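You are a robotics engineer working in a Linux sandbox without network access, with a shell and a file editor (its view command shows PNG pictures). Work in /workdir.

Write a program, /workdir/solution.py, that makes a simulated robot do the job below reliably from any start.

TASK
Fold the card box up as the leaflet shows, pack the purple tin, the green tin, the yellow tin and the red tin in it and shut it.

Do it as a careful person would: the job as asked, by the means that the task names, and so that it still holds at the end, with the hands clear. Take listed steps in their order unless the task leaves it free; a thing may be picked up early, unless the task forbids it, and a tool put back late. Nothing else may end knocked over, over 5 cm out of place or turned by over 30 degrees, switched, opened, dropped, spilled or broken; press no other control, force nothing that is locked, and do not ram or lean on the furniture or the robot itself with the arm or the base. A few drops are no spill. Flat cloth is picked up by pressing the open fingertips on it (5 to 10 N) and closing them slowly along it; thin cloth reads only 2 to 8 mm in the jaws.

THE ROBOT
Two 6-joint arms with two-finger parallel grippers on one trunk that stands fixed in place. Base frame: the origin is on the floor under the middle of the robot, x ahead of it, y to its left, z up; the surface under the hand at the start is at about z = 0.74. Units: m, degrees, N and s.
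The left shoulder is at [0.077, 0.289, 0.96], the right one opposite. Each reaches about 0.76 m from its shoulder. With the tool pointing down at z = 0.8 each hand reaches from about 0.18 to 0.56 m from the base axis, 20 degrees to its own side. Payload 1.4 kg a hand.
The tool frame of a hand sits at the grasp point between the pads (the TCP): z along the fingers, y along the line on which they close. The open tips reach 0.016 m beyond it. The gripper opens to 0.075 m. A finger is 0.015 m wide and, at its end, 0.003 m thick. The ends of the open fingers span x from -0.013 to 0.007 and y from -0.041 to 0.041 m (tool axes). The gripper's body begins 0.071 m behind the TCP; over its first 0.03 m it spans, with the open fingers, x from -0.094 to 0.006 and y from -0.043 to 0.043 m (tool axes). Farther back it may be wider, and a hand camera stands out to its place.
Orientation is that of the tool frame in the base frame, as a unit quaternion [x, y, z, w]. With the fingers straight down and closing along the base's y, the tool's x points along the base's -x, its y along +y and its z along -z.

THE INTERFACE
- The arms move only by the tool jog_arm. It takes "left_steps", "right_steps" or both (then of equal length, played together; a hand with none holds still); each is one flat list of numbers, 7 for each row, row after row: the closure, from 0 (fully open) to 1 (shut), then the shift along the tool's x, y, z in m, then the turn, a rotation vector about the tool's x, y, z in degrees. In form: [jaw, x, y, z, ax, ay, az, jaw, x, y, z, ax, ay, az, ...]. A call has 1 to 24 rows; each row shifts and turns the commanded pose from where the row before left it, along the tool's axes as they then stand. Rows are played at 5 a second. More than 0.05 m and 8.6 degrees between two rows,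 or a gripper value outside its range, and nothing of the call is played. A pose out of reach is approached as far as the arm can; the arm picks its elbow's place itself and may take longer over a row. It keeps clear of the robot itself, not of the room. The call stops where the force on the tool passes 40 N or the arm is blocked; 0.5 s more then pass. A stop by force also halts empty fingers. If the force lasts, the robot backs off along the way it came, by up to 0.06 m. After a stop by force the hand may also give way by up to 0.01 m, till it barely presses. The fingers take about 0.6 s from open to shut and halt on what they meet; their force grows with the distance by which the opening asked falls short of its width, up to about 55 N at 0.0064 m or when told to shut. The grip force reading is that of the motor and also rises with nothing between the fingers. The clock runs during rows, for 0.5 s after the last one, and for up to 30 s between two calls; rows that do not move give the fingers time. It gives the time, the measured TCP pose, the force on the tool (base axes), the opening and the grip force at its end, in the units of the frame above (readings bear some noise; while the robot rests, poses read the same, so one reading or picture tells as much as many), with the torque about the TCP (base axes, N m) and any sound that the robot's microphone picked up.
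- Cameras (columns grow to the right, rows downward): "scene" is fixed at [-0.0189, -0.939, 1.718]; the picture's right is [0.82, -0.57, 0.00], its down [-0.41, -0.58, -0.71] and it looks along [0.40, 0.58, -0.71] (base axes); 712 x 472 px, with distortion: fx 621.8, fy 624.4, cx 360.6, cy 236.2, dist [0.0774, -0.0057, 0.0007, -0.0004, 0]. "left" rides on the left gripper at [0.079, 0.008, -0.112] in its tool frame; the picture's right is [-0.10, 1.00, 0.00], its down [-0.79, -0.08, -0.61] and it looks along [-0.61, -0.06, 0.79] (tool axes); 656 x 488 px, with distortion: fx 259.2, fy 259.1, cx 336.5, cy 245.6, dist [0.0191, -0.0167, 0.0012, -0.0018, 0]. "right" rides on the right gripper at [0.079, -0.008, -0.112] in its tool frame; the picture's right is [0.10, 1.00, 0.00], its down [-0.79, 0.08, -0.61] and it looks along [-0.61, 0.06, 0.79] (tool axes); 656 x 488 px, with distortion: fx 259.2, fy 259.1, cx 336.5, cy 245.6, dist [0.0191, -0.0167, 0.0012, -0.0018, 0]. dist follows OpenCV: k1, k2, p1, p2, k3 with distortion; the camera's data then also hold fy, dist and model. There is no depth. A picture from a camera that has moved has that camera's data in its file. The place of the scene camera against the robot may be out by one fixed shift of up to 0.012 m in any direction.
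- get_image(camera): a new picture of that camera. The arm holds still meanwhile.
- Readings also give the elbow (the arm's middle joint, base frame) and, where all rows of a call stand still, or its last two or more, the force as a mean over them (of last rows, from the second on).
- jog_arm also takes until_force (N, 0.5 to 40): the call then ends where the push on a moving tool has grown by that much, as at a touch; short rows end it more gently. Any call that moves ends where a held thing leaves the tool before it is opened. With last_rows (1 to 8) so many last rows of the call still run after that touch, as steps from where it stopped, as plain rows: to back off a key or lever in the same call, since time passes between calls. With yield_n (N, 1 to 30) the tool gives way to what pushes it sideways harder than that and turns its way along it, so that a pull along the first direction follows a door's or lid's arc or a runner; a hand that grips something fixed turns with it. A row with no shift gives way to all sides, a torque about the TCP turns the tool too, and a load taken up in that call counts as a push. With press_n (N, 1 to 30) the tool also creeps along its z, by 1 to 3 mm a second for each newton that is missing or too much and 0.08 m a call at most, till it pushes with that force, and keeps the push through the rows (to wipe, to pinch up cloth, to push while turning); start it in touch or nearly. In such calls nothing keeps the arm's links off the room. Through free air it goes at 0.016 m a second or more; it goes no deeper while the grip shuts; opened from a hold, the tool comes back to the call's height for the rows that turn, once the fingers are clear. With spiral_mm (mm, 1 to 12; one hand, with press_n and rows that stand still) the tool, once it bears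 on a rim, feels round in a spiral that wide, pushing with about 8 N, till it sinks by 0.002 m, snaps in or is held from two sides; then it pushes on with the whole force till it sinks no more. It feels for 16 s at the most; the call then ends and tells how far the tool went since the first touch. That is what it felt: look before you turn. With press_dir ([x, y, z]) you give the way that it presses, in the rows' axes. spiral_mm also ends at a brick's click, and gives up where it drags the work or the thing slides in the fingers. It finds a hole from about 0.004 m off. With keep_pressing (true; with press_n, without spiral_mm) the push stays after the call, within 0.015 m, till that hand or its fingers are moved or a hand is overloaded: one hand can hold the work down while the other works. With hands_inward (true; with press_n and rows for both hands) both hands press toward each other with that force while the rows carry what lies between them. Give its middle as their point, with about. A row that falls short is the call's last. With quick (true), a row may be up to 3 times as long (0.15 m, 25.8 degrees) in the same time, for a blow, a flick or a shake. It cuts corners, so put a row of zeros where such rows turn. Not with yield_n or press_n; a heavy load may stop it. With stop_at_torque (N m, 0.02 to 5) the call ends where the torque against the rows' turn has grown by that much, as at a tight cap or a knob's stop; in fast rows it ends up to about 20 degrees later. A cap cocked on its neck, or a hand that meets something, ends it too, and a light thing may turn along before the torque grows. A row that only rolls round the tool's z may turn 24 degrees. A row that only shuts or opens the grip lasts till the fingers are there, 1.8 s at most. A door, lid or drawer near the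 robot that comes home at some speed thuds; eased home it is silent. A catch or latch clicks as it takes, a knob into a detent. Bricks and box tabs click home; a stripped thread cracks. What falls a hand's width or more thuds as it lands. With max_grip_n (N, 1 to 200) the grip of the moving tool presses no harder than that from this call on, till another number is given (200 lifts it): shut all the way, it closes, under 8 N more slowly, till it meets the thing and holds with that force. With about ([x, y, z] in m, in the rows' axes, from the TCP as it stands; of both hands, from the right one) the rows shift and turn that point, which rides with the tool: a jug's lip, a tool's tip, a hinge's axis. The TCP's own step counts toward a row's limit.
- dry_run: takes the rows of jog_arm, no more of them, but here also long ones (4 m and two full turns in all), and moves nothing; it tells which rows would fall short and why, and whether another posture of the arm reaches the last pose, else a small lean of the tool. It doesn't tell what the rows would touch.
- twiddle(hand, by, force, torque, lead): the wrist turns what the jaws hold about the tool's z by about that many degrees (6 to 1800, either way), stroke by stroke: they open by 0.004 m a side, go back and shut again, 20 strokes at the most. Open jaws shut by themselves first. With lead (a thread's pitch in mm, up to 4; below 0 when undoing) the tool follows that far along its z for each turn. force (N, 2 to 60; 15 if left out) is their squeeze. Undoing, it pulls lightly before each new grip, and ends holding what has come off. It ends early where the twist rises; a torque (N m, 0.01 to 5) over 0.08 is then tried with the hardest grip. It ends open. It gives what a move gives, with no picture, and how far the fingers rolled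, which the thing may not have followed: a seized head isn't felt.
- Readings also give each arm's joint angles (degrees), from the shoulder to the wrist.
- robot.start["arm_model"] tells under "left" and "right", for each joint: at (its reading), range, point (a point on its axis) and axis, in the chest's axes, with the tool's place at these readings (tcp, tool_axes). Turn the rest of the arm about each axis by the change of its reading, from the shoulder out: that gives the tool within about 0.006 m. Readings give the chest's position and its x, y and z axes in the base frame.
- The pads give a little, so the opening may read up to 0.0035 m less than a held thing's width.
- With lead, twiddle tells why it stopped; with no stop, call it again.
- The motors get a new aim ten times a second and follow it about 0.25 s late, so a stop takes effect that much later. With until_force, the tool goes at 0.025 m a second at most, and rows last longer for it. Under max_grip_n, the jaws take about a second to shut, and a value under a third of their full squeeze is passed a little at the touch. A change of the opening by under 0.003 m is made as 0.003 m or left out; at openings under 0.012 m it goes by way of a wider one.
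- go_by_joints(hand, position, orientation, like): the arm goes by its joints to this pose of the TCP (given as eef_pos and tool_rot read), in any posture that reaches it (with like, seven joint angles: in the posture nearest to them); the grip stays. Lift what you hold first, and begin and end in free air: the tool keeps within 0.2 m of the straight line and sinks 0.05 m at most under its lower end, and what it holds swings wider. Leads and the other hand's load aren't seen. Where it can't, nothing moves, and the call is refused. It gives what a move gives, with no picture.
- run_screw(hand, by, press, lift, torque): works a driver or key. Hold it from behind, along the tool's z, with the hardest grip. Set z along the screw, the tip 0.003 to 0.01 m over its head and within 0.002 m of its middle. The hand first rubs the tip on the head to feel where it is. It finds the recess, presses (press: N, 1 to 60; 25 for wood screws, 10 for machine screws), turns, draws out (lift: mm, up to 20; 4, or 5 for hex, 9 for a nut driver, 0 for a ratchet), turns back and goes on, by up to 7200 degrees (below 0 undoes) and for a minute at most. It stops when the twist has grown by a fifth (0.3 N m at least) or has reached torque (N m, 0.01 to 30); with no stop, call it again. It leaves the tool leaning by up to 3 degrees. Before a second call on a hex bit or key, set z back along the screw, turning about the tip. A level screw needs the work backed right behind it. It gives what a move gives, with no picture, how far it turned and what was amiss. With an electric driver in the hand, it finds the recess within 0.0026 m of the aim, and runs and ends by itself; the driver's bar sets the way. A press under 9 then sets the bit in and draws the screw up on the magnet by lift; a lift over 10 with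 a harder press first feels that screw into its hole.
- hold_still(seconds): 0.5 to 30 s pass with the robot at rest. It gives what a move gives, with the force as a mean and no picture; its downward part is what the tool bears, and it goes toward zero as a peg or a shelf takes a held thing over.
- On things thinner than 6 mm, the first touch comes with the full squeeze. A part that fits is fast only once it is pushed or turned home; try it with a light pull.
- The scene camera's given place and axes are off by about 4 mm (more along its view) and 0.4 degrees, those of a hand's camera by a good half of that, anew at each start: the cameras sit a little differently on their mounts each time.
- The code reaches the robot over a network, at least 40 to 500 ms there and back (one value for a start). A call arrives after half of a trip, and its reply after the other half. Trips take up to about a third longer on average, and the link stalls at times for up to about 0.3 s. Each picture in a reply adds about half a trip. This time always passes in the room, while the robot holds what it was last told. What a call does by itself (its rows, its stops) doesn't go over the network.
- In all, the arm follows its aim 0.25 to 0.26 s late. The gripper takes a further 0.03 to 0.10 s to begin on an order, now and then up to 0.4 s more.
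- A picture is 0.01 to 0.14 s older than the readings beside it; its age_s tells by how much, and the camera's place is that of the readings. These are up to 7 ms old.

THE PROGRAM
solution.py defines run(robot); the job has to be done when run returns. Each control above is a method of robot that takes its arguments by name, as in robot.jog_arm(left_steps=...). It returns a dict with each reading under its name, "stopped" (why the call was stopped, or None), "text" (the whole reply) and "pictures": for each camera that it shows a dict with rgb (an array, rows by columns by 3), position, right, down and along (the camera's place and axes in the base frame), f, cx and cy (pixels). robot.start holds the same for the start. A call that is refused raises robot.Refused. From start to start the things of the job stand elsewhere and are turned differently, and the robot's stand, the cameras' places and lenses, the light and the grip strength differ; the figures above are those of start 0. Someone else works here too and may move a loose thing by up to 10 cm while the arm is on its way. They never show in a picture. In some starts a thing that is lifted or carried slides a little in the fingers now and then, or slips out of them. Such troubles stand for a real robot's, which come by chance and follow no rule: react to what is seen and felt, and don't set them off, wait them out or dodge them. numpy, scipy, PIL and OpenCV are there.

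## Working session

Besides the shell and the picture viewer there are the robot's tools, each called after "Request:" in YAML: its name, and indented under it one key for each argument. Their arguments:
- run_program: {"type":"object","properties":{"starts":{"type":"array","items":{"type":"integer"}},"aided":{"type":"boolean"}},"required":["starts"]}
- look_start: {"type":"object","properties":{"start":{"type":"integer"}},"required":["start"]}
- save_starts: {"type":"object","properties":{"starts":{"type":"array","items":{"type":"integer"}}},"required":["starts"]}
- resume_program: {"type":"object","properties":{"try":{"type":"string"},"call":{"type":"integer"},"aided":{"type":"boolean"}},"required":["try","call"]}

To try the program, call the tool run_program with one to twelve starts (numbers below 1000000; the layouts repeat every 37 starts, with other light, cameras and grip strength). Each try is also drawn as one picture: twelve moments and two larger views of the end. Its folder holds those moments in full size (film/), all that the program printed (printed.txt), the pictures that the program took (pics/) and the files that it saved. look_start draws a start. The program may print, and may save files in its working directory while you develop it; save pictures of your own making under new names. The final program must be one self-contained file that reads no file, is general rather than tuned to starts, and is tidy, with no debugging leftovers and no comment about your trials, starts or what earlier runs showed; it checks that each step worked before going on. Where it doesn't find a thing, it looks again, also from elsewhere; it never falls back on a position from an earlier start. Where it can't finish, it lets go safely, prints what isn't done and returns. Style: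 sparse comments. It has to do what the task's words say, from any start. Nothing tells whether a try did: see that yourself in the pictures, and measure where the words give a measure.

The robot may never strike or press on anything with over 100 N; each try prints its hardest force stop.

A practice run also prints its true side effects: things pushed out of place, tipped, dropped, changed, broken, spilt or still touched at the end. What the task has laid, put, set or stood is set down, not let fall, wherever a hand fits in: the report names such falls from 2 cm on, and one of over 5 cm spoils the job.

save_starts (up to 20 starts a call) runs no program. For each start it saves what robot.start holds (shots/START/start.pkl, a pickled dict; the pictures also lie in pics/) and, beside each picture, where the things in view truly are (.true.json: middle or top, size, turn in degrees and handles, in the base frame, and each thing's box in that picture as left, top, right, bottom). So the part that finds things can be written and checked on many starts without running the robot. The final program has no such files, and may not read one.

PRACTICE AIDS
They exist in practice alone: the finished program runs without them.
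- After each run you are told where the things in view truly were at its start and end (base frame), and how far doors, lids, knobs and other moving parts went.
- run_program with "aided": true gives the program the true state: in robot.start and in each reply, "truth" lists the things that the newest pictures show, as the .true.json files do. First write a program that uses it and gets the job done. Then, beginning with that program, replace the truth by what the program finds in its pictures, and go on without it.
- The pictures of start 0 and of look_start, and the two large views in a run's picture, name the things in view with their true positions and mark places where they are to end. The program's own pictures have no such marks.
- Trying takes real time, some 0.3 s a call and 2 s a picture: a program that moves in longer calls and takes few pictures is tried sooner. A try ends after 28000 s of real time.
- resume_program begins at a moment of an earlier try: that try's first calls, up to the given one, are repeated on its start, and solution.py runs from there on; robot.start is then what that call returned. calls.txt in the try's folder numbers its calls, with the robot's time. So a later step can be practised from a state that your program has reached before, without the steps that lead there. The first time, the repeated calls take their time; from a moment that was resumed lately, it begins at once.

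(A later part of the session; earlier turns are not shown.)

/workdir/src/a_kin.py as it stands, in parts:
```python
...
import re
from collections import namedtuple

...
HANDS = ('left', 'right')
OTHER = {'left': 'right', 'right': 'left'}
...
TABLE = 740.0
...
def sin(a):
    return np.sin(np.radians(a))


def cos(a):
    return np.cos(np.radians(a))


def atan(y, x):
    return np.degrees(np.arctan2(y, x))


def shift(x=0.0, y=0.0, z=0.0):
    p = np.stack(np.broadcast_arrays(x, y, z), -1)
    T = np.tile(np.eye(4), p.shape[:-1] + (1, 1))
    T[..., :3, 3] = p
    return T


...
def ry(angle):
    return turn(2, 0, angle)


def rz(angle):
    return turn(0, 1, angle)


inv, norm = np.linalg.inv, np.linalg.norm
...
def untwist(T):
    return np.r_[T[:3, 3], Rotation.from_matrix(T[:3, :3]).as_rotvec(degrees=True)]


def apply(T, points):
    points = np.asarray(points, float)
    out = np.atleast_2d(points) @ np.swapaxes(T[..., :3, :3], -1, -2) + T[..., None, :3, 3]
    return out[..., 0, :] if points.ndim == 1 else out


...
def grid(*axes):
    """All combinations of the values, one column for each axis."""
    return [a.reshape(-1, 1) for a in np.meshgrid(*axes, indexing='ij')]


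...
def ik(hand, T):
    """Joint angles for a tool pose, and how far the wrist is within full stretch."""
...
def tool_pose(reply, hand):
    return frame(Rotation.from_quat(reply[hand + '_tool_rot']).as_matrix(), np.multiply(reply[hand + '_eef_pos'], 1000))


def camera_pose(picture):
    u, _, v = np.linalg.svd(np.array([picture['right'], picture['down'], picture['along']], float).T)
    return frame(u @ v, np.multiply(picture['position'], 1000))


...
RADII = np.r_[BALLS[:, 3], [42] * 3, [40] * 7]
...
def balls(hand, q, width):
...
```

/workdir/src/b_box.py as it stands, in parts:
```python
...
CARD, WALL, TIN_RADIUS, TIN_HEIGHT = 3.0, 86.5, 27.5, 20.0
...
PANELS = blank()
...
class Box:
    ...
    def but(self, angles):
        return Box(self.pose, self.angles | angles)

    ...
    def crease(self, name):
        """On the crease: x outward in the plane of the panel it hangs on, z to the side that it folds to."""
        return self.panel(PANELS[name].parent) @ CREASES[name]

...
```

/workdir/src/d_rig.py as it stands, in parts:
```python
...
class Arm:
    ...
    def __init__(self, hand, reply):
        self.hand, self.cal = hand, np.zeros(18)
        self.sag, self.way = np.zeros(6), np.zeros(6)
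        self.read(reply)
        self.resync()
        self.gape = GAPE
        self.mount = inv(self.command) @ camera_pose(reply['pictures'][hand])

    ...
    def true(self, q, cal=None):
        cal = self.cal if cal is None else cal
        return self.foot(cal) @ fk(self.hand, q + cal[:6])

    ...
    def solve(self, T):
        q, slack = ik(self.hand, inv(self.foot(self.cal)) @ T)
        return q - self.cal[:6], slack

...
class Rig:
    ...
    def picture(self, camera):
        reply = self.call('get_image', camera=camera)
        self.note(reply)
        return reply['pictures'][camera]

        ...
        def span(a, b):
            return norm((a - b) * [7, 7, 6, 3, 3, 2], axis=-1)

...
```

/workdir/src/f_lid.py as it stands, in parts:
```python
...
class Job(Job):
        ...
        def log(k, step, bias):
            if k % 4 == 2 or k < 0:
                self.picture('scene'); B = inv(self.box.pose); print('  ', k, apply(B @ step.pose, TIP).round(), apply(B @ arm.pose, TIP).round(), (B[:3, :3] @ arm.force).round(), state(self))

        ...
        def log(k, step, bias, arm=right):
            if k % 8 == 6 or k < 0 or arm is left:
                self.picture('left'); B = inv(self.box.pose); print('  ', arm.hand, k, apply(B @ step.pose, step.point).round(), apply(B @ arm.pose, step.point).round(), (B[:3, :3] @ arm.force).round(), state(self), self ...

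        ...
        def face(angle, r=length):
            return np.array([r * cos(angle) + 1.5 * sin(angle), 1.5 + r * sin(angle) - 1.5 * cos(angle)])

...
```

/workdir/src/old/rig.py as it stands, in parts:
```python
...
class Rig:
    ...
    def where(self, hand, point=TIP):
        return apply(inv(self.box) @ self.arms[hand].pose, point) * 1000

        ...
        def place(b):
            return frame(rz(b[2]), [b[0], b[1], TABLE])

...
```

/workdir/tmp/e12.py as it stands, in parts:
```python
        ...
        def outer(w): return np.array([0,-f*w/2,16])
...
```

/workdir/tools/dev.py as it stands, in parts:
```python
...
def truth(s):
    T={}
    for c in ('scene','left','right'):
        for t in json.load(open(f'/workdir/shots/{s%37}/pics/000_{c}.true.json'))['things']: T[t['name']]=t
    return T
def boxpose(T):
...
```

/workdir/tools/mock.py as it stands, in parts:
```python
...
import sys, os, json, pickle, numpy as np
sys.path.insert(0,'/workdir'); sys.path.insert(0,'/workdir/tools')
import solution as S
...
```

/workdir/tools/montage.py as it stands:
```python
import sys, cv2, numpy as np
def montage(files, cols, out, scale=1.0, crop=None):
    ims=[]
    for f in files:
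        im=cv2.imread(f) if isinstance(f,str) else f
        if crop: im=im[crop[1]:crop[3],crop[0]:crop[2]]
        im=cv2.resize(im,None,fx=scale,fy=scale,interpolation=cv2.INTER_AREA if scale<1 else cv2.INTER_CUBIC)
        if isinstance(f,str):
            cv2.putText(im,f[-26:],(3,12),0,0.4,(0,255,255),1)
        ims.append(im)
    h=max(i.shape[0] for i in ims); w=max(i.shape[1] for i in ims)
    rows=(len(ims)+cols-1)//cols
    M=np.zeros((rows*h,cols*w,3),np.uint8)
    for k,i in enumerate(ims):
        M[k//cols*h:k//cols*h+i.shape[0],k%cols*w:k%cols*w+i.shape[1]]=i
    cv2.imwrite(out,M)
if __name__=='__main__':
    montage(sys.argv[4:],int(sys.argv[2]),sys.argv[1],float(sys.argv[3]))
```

View /workdir/tmp/m.png

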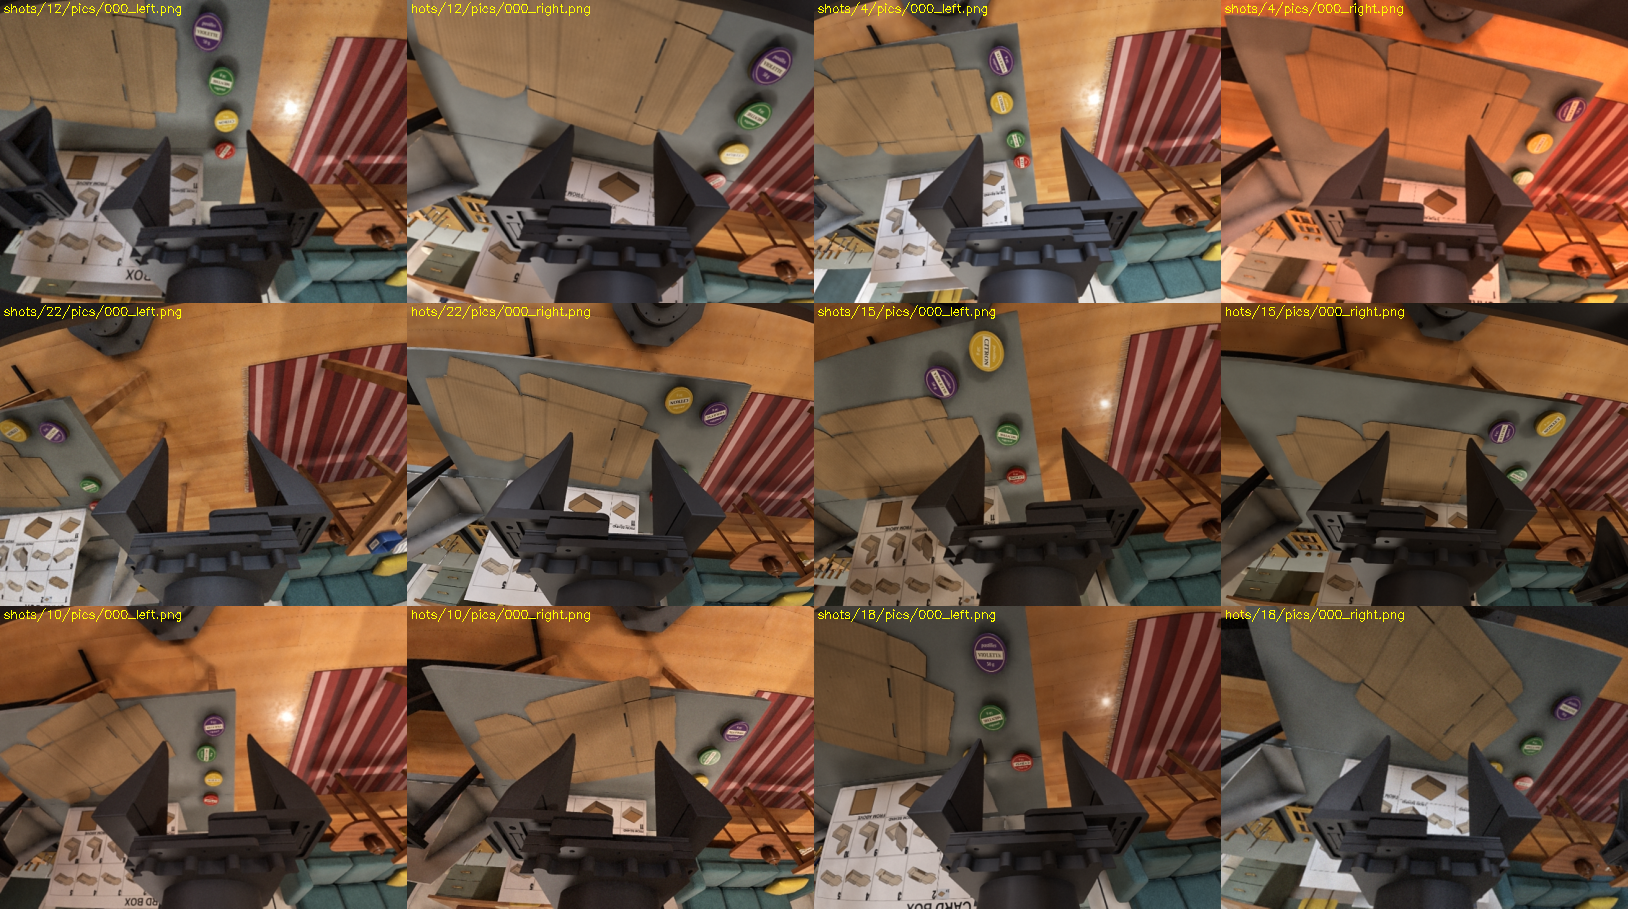

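```bash
cd /workdir && cp src/c_see.py src/old/c_see_flat.py && cat > src/c_see.py <<'E'


def rims():
    """Points along each panel's outline, and the way out of the panel at them."""
    rows = []
    for index, (name, panel) in enumerate(PANELS.items()):
        corners = np.array(panel.outline, float)
        for a, b in zip(corners, np.roll(corners, -1, 0)):
            count, out = int(norm(b - a) / 8), (b - a)[::-1] * [1, -1] / norm(b - a)
            for x, y in a + np.outer(np.arange(count) + 0.5, b - a) / max(count, 1):
                tab = name == 'inner' and out[1] > 0.9 and 31 < abs(x) < 64
                rows.append((index, x, y + 2.8 * tab, CARD / 2, *out, 0))
    rows = np.array(rows)
    return rows[:, 0].astype(int), rows[:, 1:4], rows[:, 4:]


OWNER, RIM, OUTWARD = rims()
# Of each rim point, in the picture: the edge of the broad face, the way out, the cut's width, and what lies behind it.
Outline = namedtuple('Outline', 'pixels normals cut seen open')
Fit = namedtuple('Fit', 'box camera covariance spread support')


def unit(v):
    return v / (norm(v, axis=-1, keepdims=True) + 1e-9)


def panel_poses(box, camera):
    return inv(camera)[..., None, :, :] @ np.stack(np.broadcast_arrays(*map(box.panel, PANELS)), -3)


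def rim_points(panels):
    """In the camera's frame: the rim points, the way out, and the normal of the inner face."""
    x, y, z, origin = np.moveaxis(panels[..., OWNER, :3, :], -1, 0)
    return origin + x * RIM[:, :1] + y * RIM[:, 1:2] + z * RIM[:, 2:], x * OUTWARD[:, :1] + y * OUTWARD[:, 1:2], z


def first_hit(panels, ends):
    """How far along the ray to each rim point another panel comes, and which."""
    shares = []
    for index, (T, panel) in enumerate(zip(np.moveaxis(inv(panels), -3, 0), PANELS.values())):
        eye, rays = T[..., None, :3, 3], ends @ np.swapaxes(T[..., :3, :3], -1, -2)
        share = (CARD / 2 - eye[..., 2]) / (rays[..., 2] + 1e-9)
        corners = np.array(panel.outline, float)
        out = (np.roll(corners, -1, 0) - corners)[:, ::-1] * [1, -1]
        inside = ((eye + share[..., None] * rays)[..., :2] @ out.T < (corners * out).sum(1)).all(-1)
        shares.append(np.where(inside & (share > 0) & (OWNER != index), share, np.inf))
    return np.min(shares, 0), np.argmin(shares, 0)


class View:
    """What a camera sees from a pose, past the balls that stand for the arms."""

    def __init__(self, lens, pose, centres):
        self.lens, self.pose = lens, pose
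        rows, columns = lens['rgb'].shape[:2]
        u, v = np.meshgrid((np.arange(2, columns, 4) - lens['cx']) / lens['f'], (np.arange(2, rows, 4) - lens['cy']) / lens['f'])
        centres = apply(inv(pose), centres)
        ratio = (np.resize(RADII, len(centres)) * np.where(np.arange(len(centres)) < len(RADII), 1, 1.1) + 3.5) / norm(centres, axis=1)
        hidden = unit(np.dstack([u, v, np.ones_like(u)])) @ unit(centres[ratio < 0.9]).T > np.sqrt(1 - ratio[ratio < 0.9] ** 2)
        self.free = np.where(cv2.resize(hidden.any(-1).astype(np.uint8), (columns, rows)), np.nan, 1).astype(np.float32)

    @cached_property
    def logs(self):
        return np.log(cv2.GaussianBlur(self.lens['rgb'].astype(np.float32), (0, 0), 0.7) + 8) * self.free[..., None]

    @cached_property
    def warmth(self):
        """Tells card from table in any light."""
        return self.logs[..., 0] - self.logs[..., 2]

    @cached_property
    def light(self):
        return self.logs.mean(-1)

    def project(self, points):
        x, y = np.moveaxis(points[..., :2] / np.maximum(points[..., 2:], 1), -1, 0)
        k1, k2, p1, p2, k3 = self.lens['dist']
        r2 = np.minimum(x * x + y * y, 3.0)
        gain = 1 + r2 * (k1 + r2 * (k2 + r2 * k3))
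        u, v = x * gain + 2 * p1 * x * y + p2 * (r2 + 2 * x * x), y * gain + p1 * (r2 + 2 * y * y) + 2 * p2 * x * y
        return np.stack([self.lens['f'] * u + self.lens['cx'], self.lens['fy'] * v + self.lens['cy']], -1)

    def outline(self, box, camera):
        panels = panel_poses(box, camera)
        points, out, up = rim_points(panels)
        inner = (points * up).sum(-1) < 0
        near = np.where(inner[..., None], up, -up) * CARD / 2
        pixels = self.project(points + near)
        normals = unit(self.project(points + near + np.cross(up, out)) - pixels)[..., ::-1] * [1, -1]
        normals *= np.sign(((self.project(points + near + out) - pixels) * normals).sum(-1, keepdims=True))
        cut = np.maximum(((self.project(points - near) - pixels) * normals).sum(-1), 0)
        depth = norm(points, axis=-1)
        covered = first_hit(panels, points + near - out)[0] < 1
        share, behind = first_hit(panels, points + 3 * out)
        alike = abs((np.take_along_axis(panels[..., :3, 2], behind[..., None], -2) * up).sum(-1)) > 0.9
        merged = ((share - 1) * depth < 6) & (alike | inner | ((share - 1) * depth < -6))
        seen = ~covered & ~merged & (points[..., 2] > 40) & np.isfinite(read(self.free, pixels))
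        return Outline(pixels, normals, cut, seen, np.isinf(share))

    def strength(self, outline, offsets):
        """How much the picture looks like the card's edge, at these offsets across the outline. Not a number where hidden."""
        pixels, normals, cut, _, is_open = (part[outline.seen] for part in outline)
        along_edge = normals[:, None, None, ::-1] * [1, -1] * np.array([-3, -1, 1, 3])[:, None]

        def band(image, *distances):
            spots = [pixels[:, None] + normals[:, None] * (offsets + np.reshape(d, (-1, 1)))[..., None] for d in distances]
            return np.mean([read(image, spot[:, :, None] + along_edge).mean(-1) for spot in spots], 0)

        def step(at):
            change = abs(band(self.light, at - 1.5, at - 0.5) - band(self.light, at + 0.5, at + 1.5))
            return change ** 2 / (change ** 2 + 0.12 ** 2) * 0.8 + 0.2 * np.tanh(2 * change)

        inside, outside = band(self.warmth, -3, -1), band(self.warmth, cut + 1, cut + 3)
        shade = (step(0) + step(cut)) / 2
        return np.where(is_open[:, None], 0.4 * shade + 0.6 * np.clip((inside - outside) / 0.55, -0.5, 1), 0.8 * shade)


def read(image, pixels):
    flat = np.resize(pixels.astype(np.float32), (pixels.size // 2048 + 1, 1024, 2))
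    values = cv2.remap(image, flat, None, cv2.INTER_LINEAR, borderValue=(np.nan,) * 4)
    return values.reshape(-1, *image.shape[2:])[:pixels.size // 2].reshape(pixels.shape[:-1] + image.shape[2:])


def varied(box, camera, names, z):
    """The box and the camera with changes: of the camera's pose, of the box's place, of the named angles."""
    turned = Rotation.from_rotvec(z[..., 3:6], degrees=True).as_matrix()
    error = shift(*z.T[:3])
    error[..., :3, :3] = turned
    pose = box.pose @ shift(z[..., 6], z[..., 7]) @ rz(z[..., 8])
    return Box(pose, box.angles | {name: box.angles[name] + z[..., 9 + i] for i, name in enumerate(names)}), camera @ error


def slopes(view, box, camera, names, z, outline):
    """How far each point of the outline moves across it with each change."""
    points = rim_points(panel_poses(*varied(box, camera, names, z + 0.01 * np.eye(len(z) + 1, len(z)))))[0]
    pixels = view.project(points[:, outline.seen])
    return ((pixels[:-1] - pixels[-1]) * outline.normals[outline.seen]).sum(-1).T / 0.01


def fit_box(view, box, spreads, doubts, without=()):
    """Draws the model's outline to the edges in the picture. Spreads are those of the camera's pose and the box's place."""
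    names = list(doubts)
    spread = np.r_[spreads, list(doubts.values())] + 1e-3
    z, used = np.zeros(len(spread)), ~np.isin(OWNER, [list(PANELS).index(name) for name in without])
    for scale in (1, 0.6, 0.35, 0.2, 0.1, 0.04, 0, 0):
        outline = view.outline(*varied(box, view.pose, names, z))
        outline = outline._replace(seen=outline.seen & used)
        if outline.seen.sum() < 12:
            return None
        J = slopes(view, box, view.pose, names, z, outline)
        doubt = np.minimum(np.hypot(scale * norm(J * spread, axis=1), 1.2), 20)
        offsets = np.linspace(-2, 2, 33) * doubt[:, None]
        strength = view.strength(outline, offsets)
        hidden = np.isnan(strength[:, 16])
        best = np.argmax(np.nan_to_num(strength) * np.exp(-(offsets / doubt[:, None]) ** 2 / 8), 1)[:, None]
        found, strength = (np.take_along_axis(a, best, 1)[:, 0] for a in (offsets, np.nan_to_num(strength)))
        change = np.zeros(len(z))
        for _ in range(4):
            miss = (found - J @ change) / doubt
            weight = np.clip(strength - 0.15, 0, 1) / (1 + miss ** 2) ** 2 / doubt ** 2 * ~hidden
            H = J.T @ (J * weight[:, None]) + np.diag(spread ** -2)
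            change = np.linalg.solve(H, J.T @ (weight * found) - z / spread ** 2)
        z += change
    covariance = inv(H)
    owners, good = OWNER[outline.seen][~hidden], ((strength > 0.3) & (abs(miss) < 1.2))[~hidden]
    support = {name: (good[owners == i].sum(), (owners == i).sum()) for i, name in enumerate(PANELS)}
    return Fit(*varied(box, view.pose, names, z), covariance, dict(zip(names, np.sqrt(np.diag(covariance))[9:])), support)


def scan(view, box, camera, name, angles):
    """Of the angles, the one at which the picture best shows this crease."""
    outline = view.outline(box.but({name: angles}), camera)
    strength = view.strength(outline, np.array([[-1.2, 0, 1.2]])).max(1)
    evidence = np.zeros(outline.seen.shape)
    evidence[outline.seen] = np.nan_to_num(strength - np.where(outline.open[outline.seen], 0.35, 0.22))
    return angles[np.argmax(evidence.sum(1))]


def places(xs, ys, yaws):
    x, y, yaw = (a[:, 0] for a in grid(xs, ys, yaws))
    return shift(x, y, TABLE) @ rz(yaw)


def contrast(view, image, poses, inside, outside, most):
    """For each pose of a shape, by how much the image is higher just inside its outline than just outside, summed up."""
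    out = []
    for part in np.array_split(inv(view.pose) @ poses, 1 + len(poses) * len(inside) // 200000):
        a, b = (read(image, view.project(apply(part, points))) for points in (inside, outside))
        out.append(np.nansum(np.clip((a - b) / most, -1, 1) - 0.3, 1))
    return np.concatenate(out)
E
sed -i 's/^from collections import namedtuple/from collections import namedtuple\nfrom functools import cached_property/' src/a_kin.py
cat > tools/lib.py <<'E'
import sys; sys.path.insert(0,'/workdir/tools')
import glob, pickle, time
from dev import loadpic, truth, boxpose
from montage import montage
for _f in sorted(glob.glob('/workdir/src/[a-x]_*.py')): exec(compile(open(_f).read(),_f,'exec'))
def startdata(s):
    st=pickle.load(open(f'/workdir/shots/{s}/start.pkl','rb')); c,a=boxpose(truth(s))
    return st, shift(c[0]*1000,c[1]*1000,TABLE)@rz(np.degrees(a))
def startview(st,cam):
    B={h:balls(h,ik(h,tool_pose(st,h))[0],75) for h in HANDS}; o=[cam,OTHER[cam]] if cam in HANDS else HANDS
    return View(st['pictures'][cam],camera_pose(st['pictures'][cam]),np.vstack([B[h] for h in o]))
def draw(view,box=None,camera=None,text='',scale=1):
    im=view.lens['rgb'][:,:,::-1].copy(); im[np.isnan(view.free)]//=2; im[np.isnan(view.free),0]+=50
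    im=cv2.resize(im,None,fx=scale,fy=scale,interpolation=cv2.INTER_CUBIC)
    if box is not None:
        o=view.outline(box,view.pose if camera is None else camera)
        for p,op in zip(o.pixels[o.seen],o.open[o.seen]): cv2.circle(im,tuple(((p+.5)*scale*16-8).astype(int)),20,(0,255,0) if op else (255,255,0),-1,cv2.LINE_AA,4)
    cv2.putText(im,text,(3,18),0,0.6,(0,255,255),2); return im
E
cat > tmp/v1.py <<'E'
exec(open('/workdir/tools/lib.py').read())
ims=[]
for s in (12,4,22,15,10,18):
    st,B=startdata(s)
    for cam in HANDS:
        v=startview(st,cam); t=time.time(); f=fit_box(v,Box(B),[12]*3+[3]*3+[0]*3,{})
        n=np.sum(list(f.support.values()),0) if f else 0
        print(s,cam,n,untwist(inv(v.pose)@f.camera).round(1) if f else '','%.2fs'%(time.time()-t))
        ims.append(draw(v,f.box if f else Box(B),f.camera if f else None,f'{s} {n}'))
montage(ims,4,'/workdir/tmp/m.png',0.62)
E
python3 tmp/v1.py
```

```text
12 left [82 87] [ 0.1  2.9 -2.9  1.4  1.  -4.8] 0.12s
12 right [107 110] [-3.8  4.8  7.4  1.3 -2.9 -5. ] 0.13s
4 left [122 137] [ 4.3  5.3 -2.   0.2  0.5  2.1] 0.14s
4 right [145 162] [-11.    8.7  -1.2   1.5  -0.8  -4.4] 0.16s
22 left [68 72] [ 2.7 -2.3  2.8  0.1 -0.6  3.8] 0.11s
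22 right [154 166] [-3.5  6.3 -2.6  2.8 -1.9 -1. ] 0.17s
15 left [108 112] [ 9.5  8.8 -5.8  1.2 -2.1  3. ] 0.13s
15 right [110 111] [-4.  -3.2 -4.3 -0.5  0.8 -1. ] 0.14s
10 left [115 142] [ 4.2  0.6 -2.1  0.8  0.4 -1.3] 0.15s
10 right [132 147] [ 1.2 -0.9 -1.9 -0.8 -1.2  0. ] 0.15s
18 left [91 93] [ 7.9  8.7 -4.5  1.  -1.4  2.6] 0.12s
18 right [119 122] [-6.6  3.7 -2.5  2.7  0.4 -4.1] 0.14s
```

View /workdir/tmp/m.png

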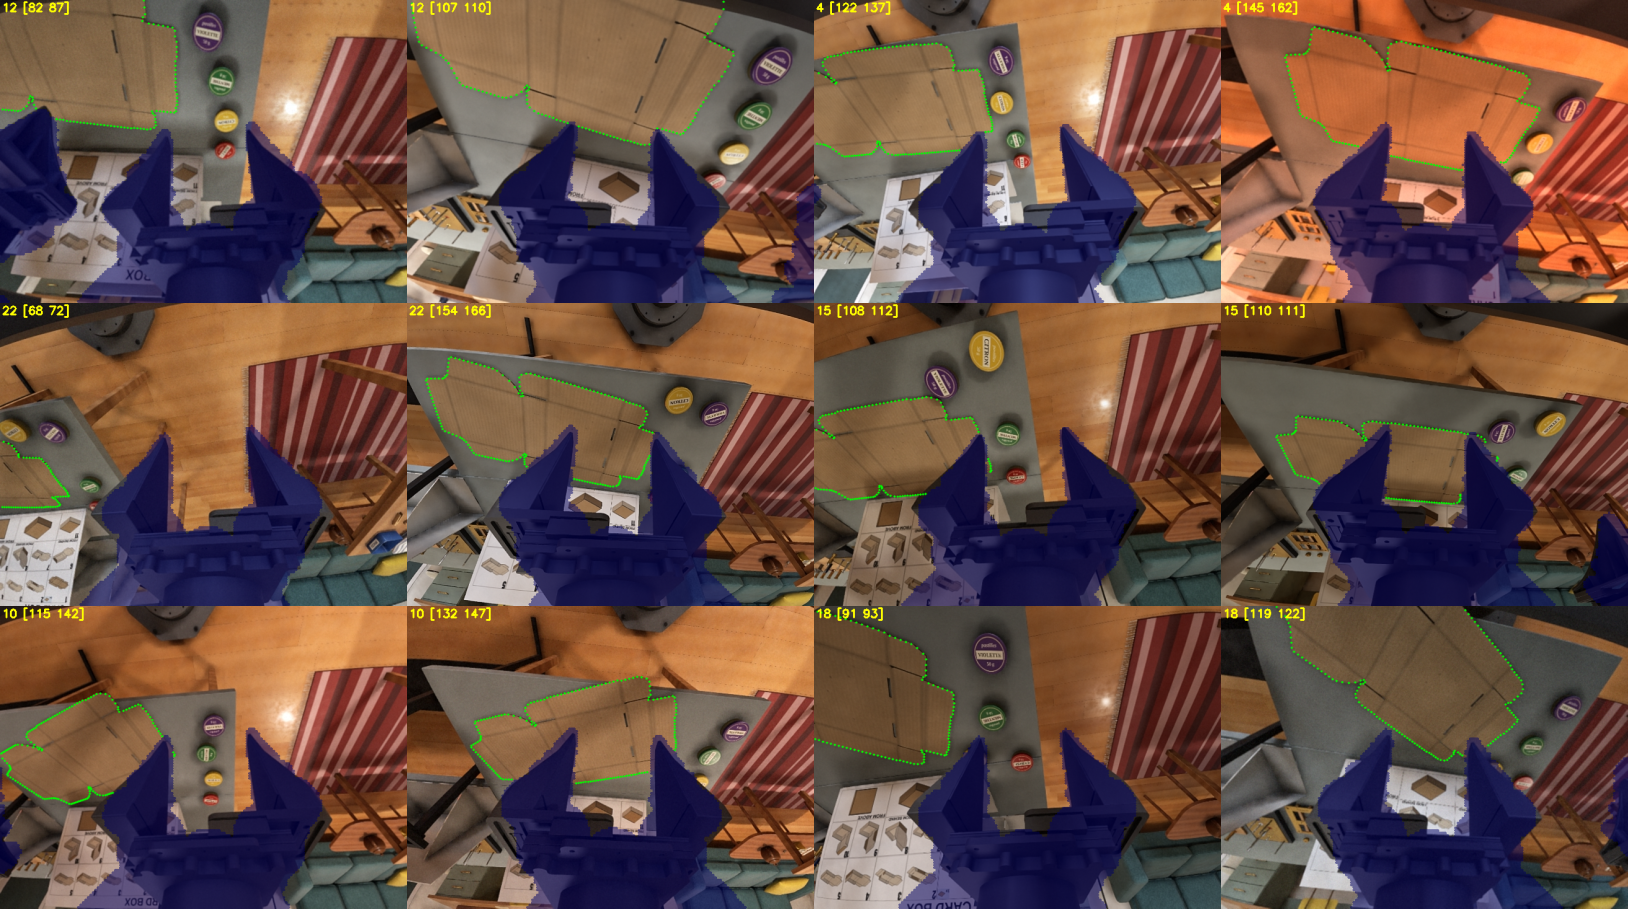

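```bash
cd /workdir && python3 - <<'E'
import re
s=open('src/c_see.py').read()
s=s.replace("ratio = (np.resize(RADII, len(centres)) * np.where(np.arange(len(centres)) < len(RADII), 1, 1.1) + 3.5) / norm(centres, axis=1)",
"ratio = np.resize(RADII + np.where(abs(RADII - 13) < 2, 10, 3.5), len(centres)) / norm(centres, axis=1)")
open('src/c_see.py','w').write(s)
E
cat > tmp/v2.py <<'E'
exec(open('/workdir/tools/lib.py').read())
def border(a,b,out,n=30,d=8):
    P=np.linspace(a,b,n); return P-d*np.array(out),P+d*np.array(out)
SHEET=ry(20)
parts=[border([0,-205,0],[0,205,0],[0,0,-1],40),border([0,-210,10],[0,-210,200],[0,-1,0],15),border([0,210,10],[0,210,200],[0,1,0],15)]
LI,LO=[apply(SHEET,np.vstack(p)) for p in zip(*parts)]
LO[:40]=LO[:40]*[0,1,0]+[-12,0,0]
def best(score,views,x,y,yaw,span,step):
    for k in range(2):
        P=places(x+np.arange(-span[0],span[0]+.1,step[0]),y+np.arange(-span[1],span[1]+.1,step[1]),yaw+np.arange(-span[2],span[2]+.1,step[2]))
        s=sum(score(v,P) for v in views); T=P[s.argmax()]; x,y,yaw=T[0,3],T[1,3],atan(T[1,0],T[0,0]); span=step; step=np.array(step)/4
    return T,s.max()
ims=[];res={}
for s in range(37):
    st,B=startdata(s); V=[]
    for cam in HANDS+('scene',):
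        v=startview(st,cam); f=fit_box(v,Box(B),[12]*3+[3]*3+[0]*3 if cam in HANDS else [8]*3+[.4]*3+[0]*3,{})
        if f: v.pose=f.camera; V.append(v)
    L,sc=best(lambda v,P:contrast(v,v.light,P,LI,LO,0.5),V,B[0,3]+200,B[1,3],0,(120,150,15),(10,12,3))
    edges=[]
    for a,b,o,x,y,sp in (([0,-300,0],[0,300,0],[-1,0,0],-370,0,(120,0,8)),([-300,0,0],[0,0,0],[0,1,0],0,330,(0,120,0)),([-300,0,0],[0,0,0],[0,-1,0],0,-430,(0,150,0))):
        I,O=border(a,b,o,40,7); c=apply(L,[x,y,0]); T,q=best(lambda v,P:contrast(v,-v.warmth,P,I,O,0.6),V[:2],c[0],c[1],atan(L[1,0],L[0,0]),sp,(6,6,2)); D=inv(L)@T; edges.append('%4.0f(%2.0f)'%(D[0 if o[0] else 1,3],q)+('%3.0f'%atan(D[1,0],D[0,0]) if o[0] else ''))
    D=inv(L)@B; res[s]=L
    print('%2d leaflet %4.0f %4.0f %3.0f (%3.0f) box in leaflet %4.0f %4.0f %3.0f'%(s,L[0,3],L[1,3],atan(L[1,0],L[0,0]),sc,D[0,3],D[1,3],atan(D[1,0],D[0,0])),*edges)
    if s in (12,4,22,15):
        for v in V:
            im=draw(v,text=str(s))
            for p in v.project(apply(inv(v.pose)@L,(LI+LO)/2)): cv2.circle(im,tuple(p.astype(int)),2,(0,255,0),-1)
            ims.append(im)
pickle.dump(res,open('/workdir/tmp/leaflets.pkl','wb'))
montage(ims,3,'/workdir/tmp/m.png',0.6)
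E
time python3 tmp/v2.py
```

```text
 0 leaflet  698 -242  -4 ( 56) box in leaflet -223   37  -4 -388(51)  4  358(44) -387(16)
 1 leaflet  540  -32  -3 ( 59) box in leaflet -165  -45  -7 -368(32)  3  348(53) -396(17)
 2 leaflet  540  -26  -1 ( 49) box in leaflet -215  -24  12 -372(11) -0  350(53) -402( 9)
 3 leaflet  539 -183  -3 ( 77) box in leaflet -172   33   7 -496( 0)-10  399(54) -343(11)
 4 leaflet  583   31   2 ( 66) box in leaflet -220    3  -5 -367(37) -2  290(50) -452(14)
 5 leaflet  538 -205   6 ( 74) box in leaflet -231   70 -11 -496( 0)-10  443(29) -310( 8)
 6 leaflet  589 -284   1 ( 58) box in leaflet -184  101 -19 -366(22) -1  404(56) -334(12)
 7 leaflet  634  -23   8 ( 52) box in leaflet -193   50  -9 -374(46) -8  371(19) -382( 5)
 8 leaflet  534  -98  -4 ( 66) box in leaflet -194   15 -19 -362(11)  4  360(45) -381(14)
 9 leaflet  584 -147   1 ( 62) box in leaflet -148  -13  -1 -358(18) -0  366(47) -377(12)
10 leaflet  702 -198   0 ( 47) box in leaflet -238   39  18 -394(40) -1  416(43) -322(27)
11 leaflet  574 -106  -3 ( 66) box in leaflet -176  -24  14 -351(32)  3  372(44) -373(15)
12 leaflet  495  -52  -4 ( 53) box in leaflet -237  -61  -4 -495( 0)-10  317(37) -427(13)
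13 leaflet  602 -243  -2 ( 78) box in leaflet -216   42  -6 -378(17)  2  420(30) -334( 9)
14 leaflet  642  -99  -1 ( 63) box in leaflet -223   33  -3 -376(38)  0  372(39) -375(18)
15 leaflet  642  -66  -2 ( 38) box in leaflet -143    6   1 -377(38)  1  336(40) -412(17)
16 leaflet  589  -22  -3 ( 56) box in leaflet -200  -10  -9 -370(44)  2  337(42) -402(10)
17 leaflet  592  -72   2 ( 62) box in leaflet -237   30 -22 -379(20) -2  399(56) -346(14)
18 leaflet  540 -165   0 ( 75) box in leaflet -230   24 -30 -379( 7) -2  384(53) -367(10)
19 leaflet  633 -138  -1 ( 84) box in leaflet -205  -27 -10 -372(35) -0  378(23) -385(18)
20 leaflet  538 -153  -2 ( 78) box in leaflet -174   29   7 -364( 9)  3  369(45) -375(13)
21 leaflet  576 -132  -2 ( 57) box in leaflet -219   27 -19 -365(15) -1  400(43) -343(16)
22 leaflet  630 -265  -4 ( 78) box in leaflet -181    4  -5 -361(33)  5  377(12) -367(15)
23 leaflet  644 -181   5 ( 48) box in leaflet -222   41  -4 -374(39) -6  414(40) -334(18)
24 leaflet  645 -242  -4 ( 71) box in leaflet -230   -6 -20 -384(21)  3  354(16) -387(16)
25 leaflet  584 -119   4 ( 59) box in leaflet -161   29  -7 -360(16) -4  348(49) -400( 3)
26 leaflet  643  -75   2 ( 35) box in leaflet -211  -22 -12 -379(25) -2  378(29) -396(15)
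27 leaflet  590 -182   2 ( 79) box in leaflet -172  -41 -11 -365(28) -2  308(23) -440(13)
28 leaflet  581  -85  -1 ( 58) box in leaflet -245  -21  -2 -375( 8) -2  351(56) -387(13)
29 leaflet  588 -180  -4 ( 76) box in leaflet -165   31   2 -372(38)  4  346(43) -400(16)
30 leaflet  592 -231   1 ( 64) box in leaflet -170  -10  11 -370(15) -2  353(55) -392( 6)
31 leaflet  599 -141   3 ( 65) box in leaflet -205   14 -15 -386(32) -4  366(35) -379(23)
32 leaflet  582 -153   4 ( 53) box in leaflet -166   62  -4 -366(16) -5  380(48) -364( 5)
33 leaflet  692   46   5 ( 42) box in leaflet -236 -132   5 -381(47) -6  241(35) -507(22)
34 leaflet  546 -157   1 ( 71) box in leaflet -230   39   4 -377(22)  0  381(32) -370(12)
35 leaflet  645 -195   0 ( 56) box in leaflet -220   69   0 -373(46)  0  426(13) -328(18)
36 leaflet  530  -54   3 ( 69) box in leaflet -254   25  -4 -376( 6) -7  378(48) -365(14)
real	0m24.337s
user	0m24.612s
sys	0m0.412s
```

View /workdir/tmp/m.png

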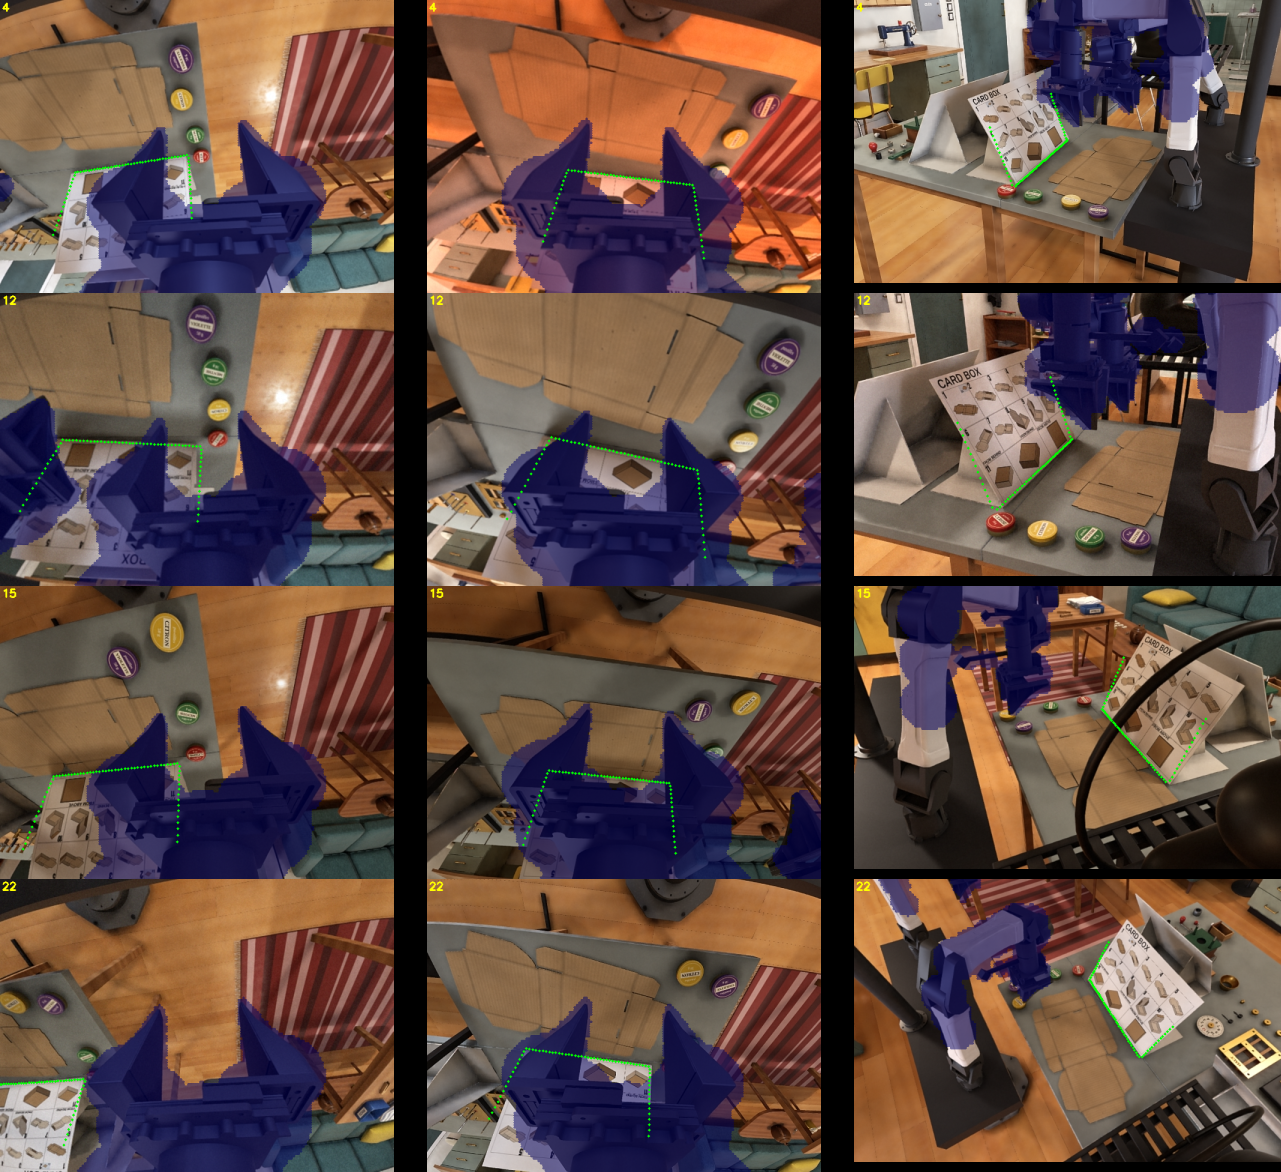

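```bash
cd /workdir && cat > tmp/v3.py <<'E'
exec(open('/workdir/tools/lib.py').read())
from scipy.optimize import minimize
res=pickle.load(open('/workdir/tmp/leaflets.pkl','rb'))
def border(a,b,out,n=30,d=8):
    P=np.linspace(a,b,n); return P-d*np.array(out),P+d*np.array(out)
for s in (22,18,12,4,5,30,10):
    st,B=startdata(s); V=[]
    for cam in HANDS+('scene',):
        v=startview(st,cam); f=fit_box(v,Box(B),[12]*3+[3]*3+[0]*3 if cam in HANDS else [8]*3+[.4]*3+[0]*3,{})
        if f: v.pose=f.camera; V.append(v)
    out=[]
    for w in (205,210,215,220,225):
      for lean in (9,12,15,18):
        parts=[border([0,-w,0],[0,w,0],[0,0,-1],30,5),border([0,-w,10],[0,-w,260],[0,-1,0],25,5),border([0,w,10],[0,w,260],[0,1,0],25,5)]
        LI,LO=[apply(ry(lean),np.vstack(p)) for p in zip(*parts)]; LO[:30]=LO[:30]*[0,1,0]+[-8,0,0]
        L=res[s]; P=places(L[0,3]+np.arange(-9,10,3),L[1,3]+np.arange(-24,25,4),atan(L[1,0],L[0,0])+np.arange(-2,2.1,1))
        sc=sum(contrast(v,v.light,P,LI,LO,0.5) for v in V); out.append((sc.max(),w,lean))
    print(s,[(round(a),b,c) for a,b,c in sorted(out)[::-1][:3]])
E
python3 tmp/v3.py; python3 -c "
import json
for t in json.load(open('/workdir/shots/12/pics/000_scene.true.json'))['things']:
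    if 'leaf' in t['name'] or 'tin' in t['name']: print(t)"
```

```text
22 [(48, 215, 18), (44, 220, 18), (43, 225, 18)]
18 [(44, 210, 18), (43, 205, 18), (42, 205, 15)]
12 [(38, 210, 9), (37, 205, 18), (37, 205, 9)]
4 [(38, 205, 12), (38, 210, 18), (37, 210, 15)]
5 [(46, 205, 18), (45, 210, 15), (44, 210, 18)]
30 [(39, 210, 18), (37, 220, 18), (35, 215, 18)]
10 [(21, 215, 18), (21, 205, 18), (21, 205, 12)]
{'name': 'purple tin', 'centre': [0.21, 0.165, 0.75], 'size': [0.055, 0.055, 0.02], 'yaw': 78.0, 'tilt': 0, 'foot_top_z': [0.74, 0.76], 'box': [444, 390, 496, 437]}
{'name': 'green tin', 'centre': [0.291, 0.19, 0.75], 'size': [0.055, 0.055, 0.02], 'yaw': -104.0, 'tilt': 0, 'foot_top_z': [0.74, 0.76], 'box': [368, 388, 418, 434]}
{'name': 'yellow tin', 'centre': [0.379, 0.204, 0.75], 'size': [0.055, 0.055, 0.02], 'yaw': -84.0, 'tilt': 0, 'foot_top_z': [0.74, 0.76], 'box': [289, 379, 339, 424]}
{'name': 'red tin', 'centre': [0.467, 0.204, 0.75], 'size': [0.055, 0.055, 0.02], 'yaw': 150.0, 'tilt': 0, 'foot_top_z': [0.74, 0.76], 'box': [220, 365, 269, 407]}
{'name': 'box leaflet', 'centre': [0.58, -0.073, 0.873], 'size': [0.42, 0.193, 0.265], 'yaw': -93.0, 'tilt': 0, 'foot_top_z': [0.74, 1.005], 'box': [124, 90, 369, 360]}
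```

```bash
cd /workdir && cat > tmp/v4.py <<'E'
exec(open('/workdir/tools/lib.py').read())
res=pickle.load(open('/workdir/tmp/leaflets.pkl','rb'))
import matplotlib
E
cat > tmp/v4.py <<'E'
exec(open('/workdir/tools/lib.py').read())
D={}; crops=[]
a=np.arange(0,360,15); ring=np.c_[cos(a),sin(a),0*a]
for s in range(37):
    st,B=startdata(s); T=truth(s)
    for cam in HANDS:
        v=startview(st,cam); f=fit_box(v,Box(B),[12]*3+[3]*3+[0]*3,{})
        if not f: continue
        v.pose=f.camera; o=v.outline(Box(B),v.pose); ref=np.nanmedian(read(v.logs,(o.pixels+8*o.normals)[o.seen]),0)
        D.setdefault('card',[]).append(np.nanmedian(read(v.logs,(o.pixels-8*o.normals)[o.seen]),0)-ref)
        for n in ('purple','green','yellow','red'):
            if n+' tin' not in T: continue
            c=np.array(T[n+' tin']['centre'])*1000+[0,0,10]; px=v.project(apply(inv(v.pose),c+22*ring)); col=read(v.logs,px)
            if np.isfinite(col).all():
                D.setdefault(n,[]).append(np.median(col,0)-ref)
                if s%6==0 and len(crops)<24:
                    u=px.mean(0).astype(int); im=cv2.copyMakeBorder(v.lens['rgb'][:,:,::-1],60,60,60,60,0)[u[1]:u[1]+120,u[0]:u[0]+120]; crops.append(im.copy())
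for n,d in D.items():
    d=np.array(d); c=np.c_[d[:,0]-d[:,1],d[:,2]-d[:,1],d.mean(1)]; h=atan(c[:,1],c[:,0]); print(n,len(d),'r-g,b-g,L med',np.median(c,0).round(2),'min',c.min(0).round(2),'max',c.max(0).round(2),'hue',np.percentile(h%360,[0,50,100]).round())
montage(crops,8,'/workdir/tmp/m.png',1.5)
E
python3 tmp/v4.py
```

```text
card 74 r-g,b-g,L med [ 0.21 -0.24  0.07] min [-0.09 -0.28 -0.16] max [ 0.23 -0.09  0.16] hue [226. 311. 321.]
purple 67 r-g,b-g,L med [ 0.27  0.31 -0.1 ] min [-0.1   0.03 -0.5 ] max [0.39 0.53 0.11] hue [ 40.  49. 166.]
green 69 r-g,b-g,L med [-0.24 -0.31 -0.02] min [-0.36 -0.41 -0.24] max [-0.07 -0.01  0.41] hue [185. 231. 243.]
yellow 55 r-g,b-g,L med [ 0.15 -0.59  0.37] min [-0.06 -0.83 -0.  ] max [ 0.23 -0.04  0.78] hue [263. 284. 293.]
red 30 r-g,b-g,L med [ 0.62 -0.07  0.05] min [ 0.33 -0.14 -0.21] max [0.81 0.02 0.34] hue [  0. 353. 360.]
```

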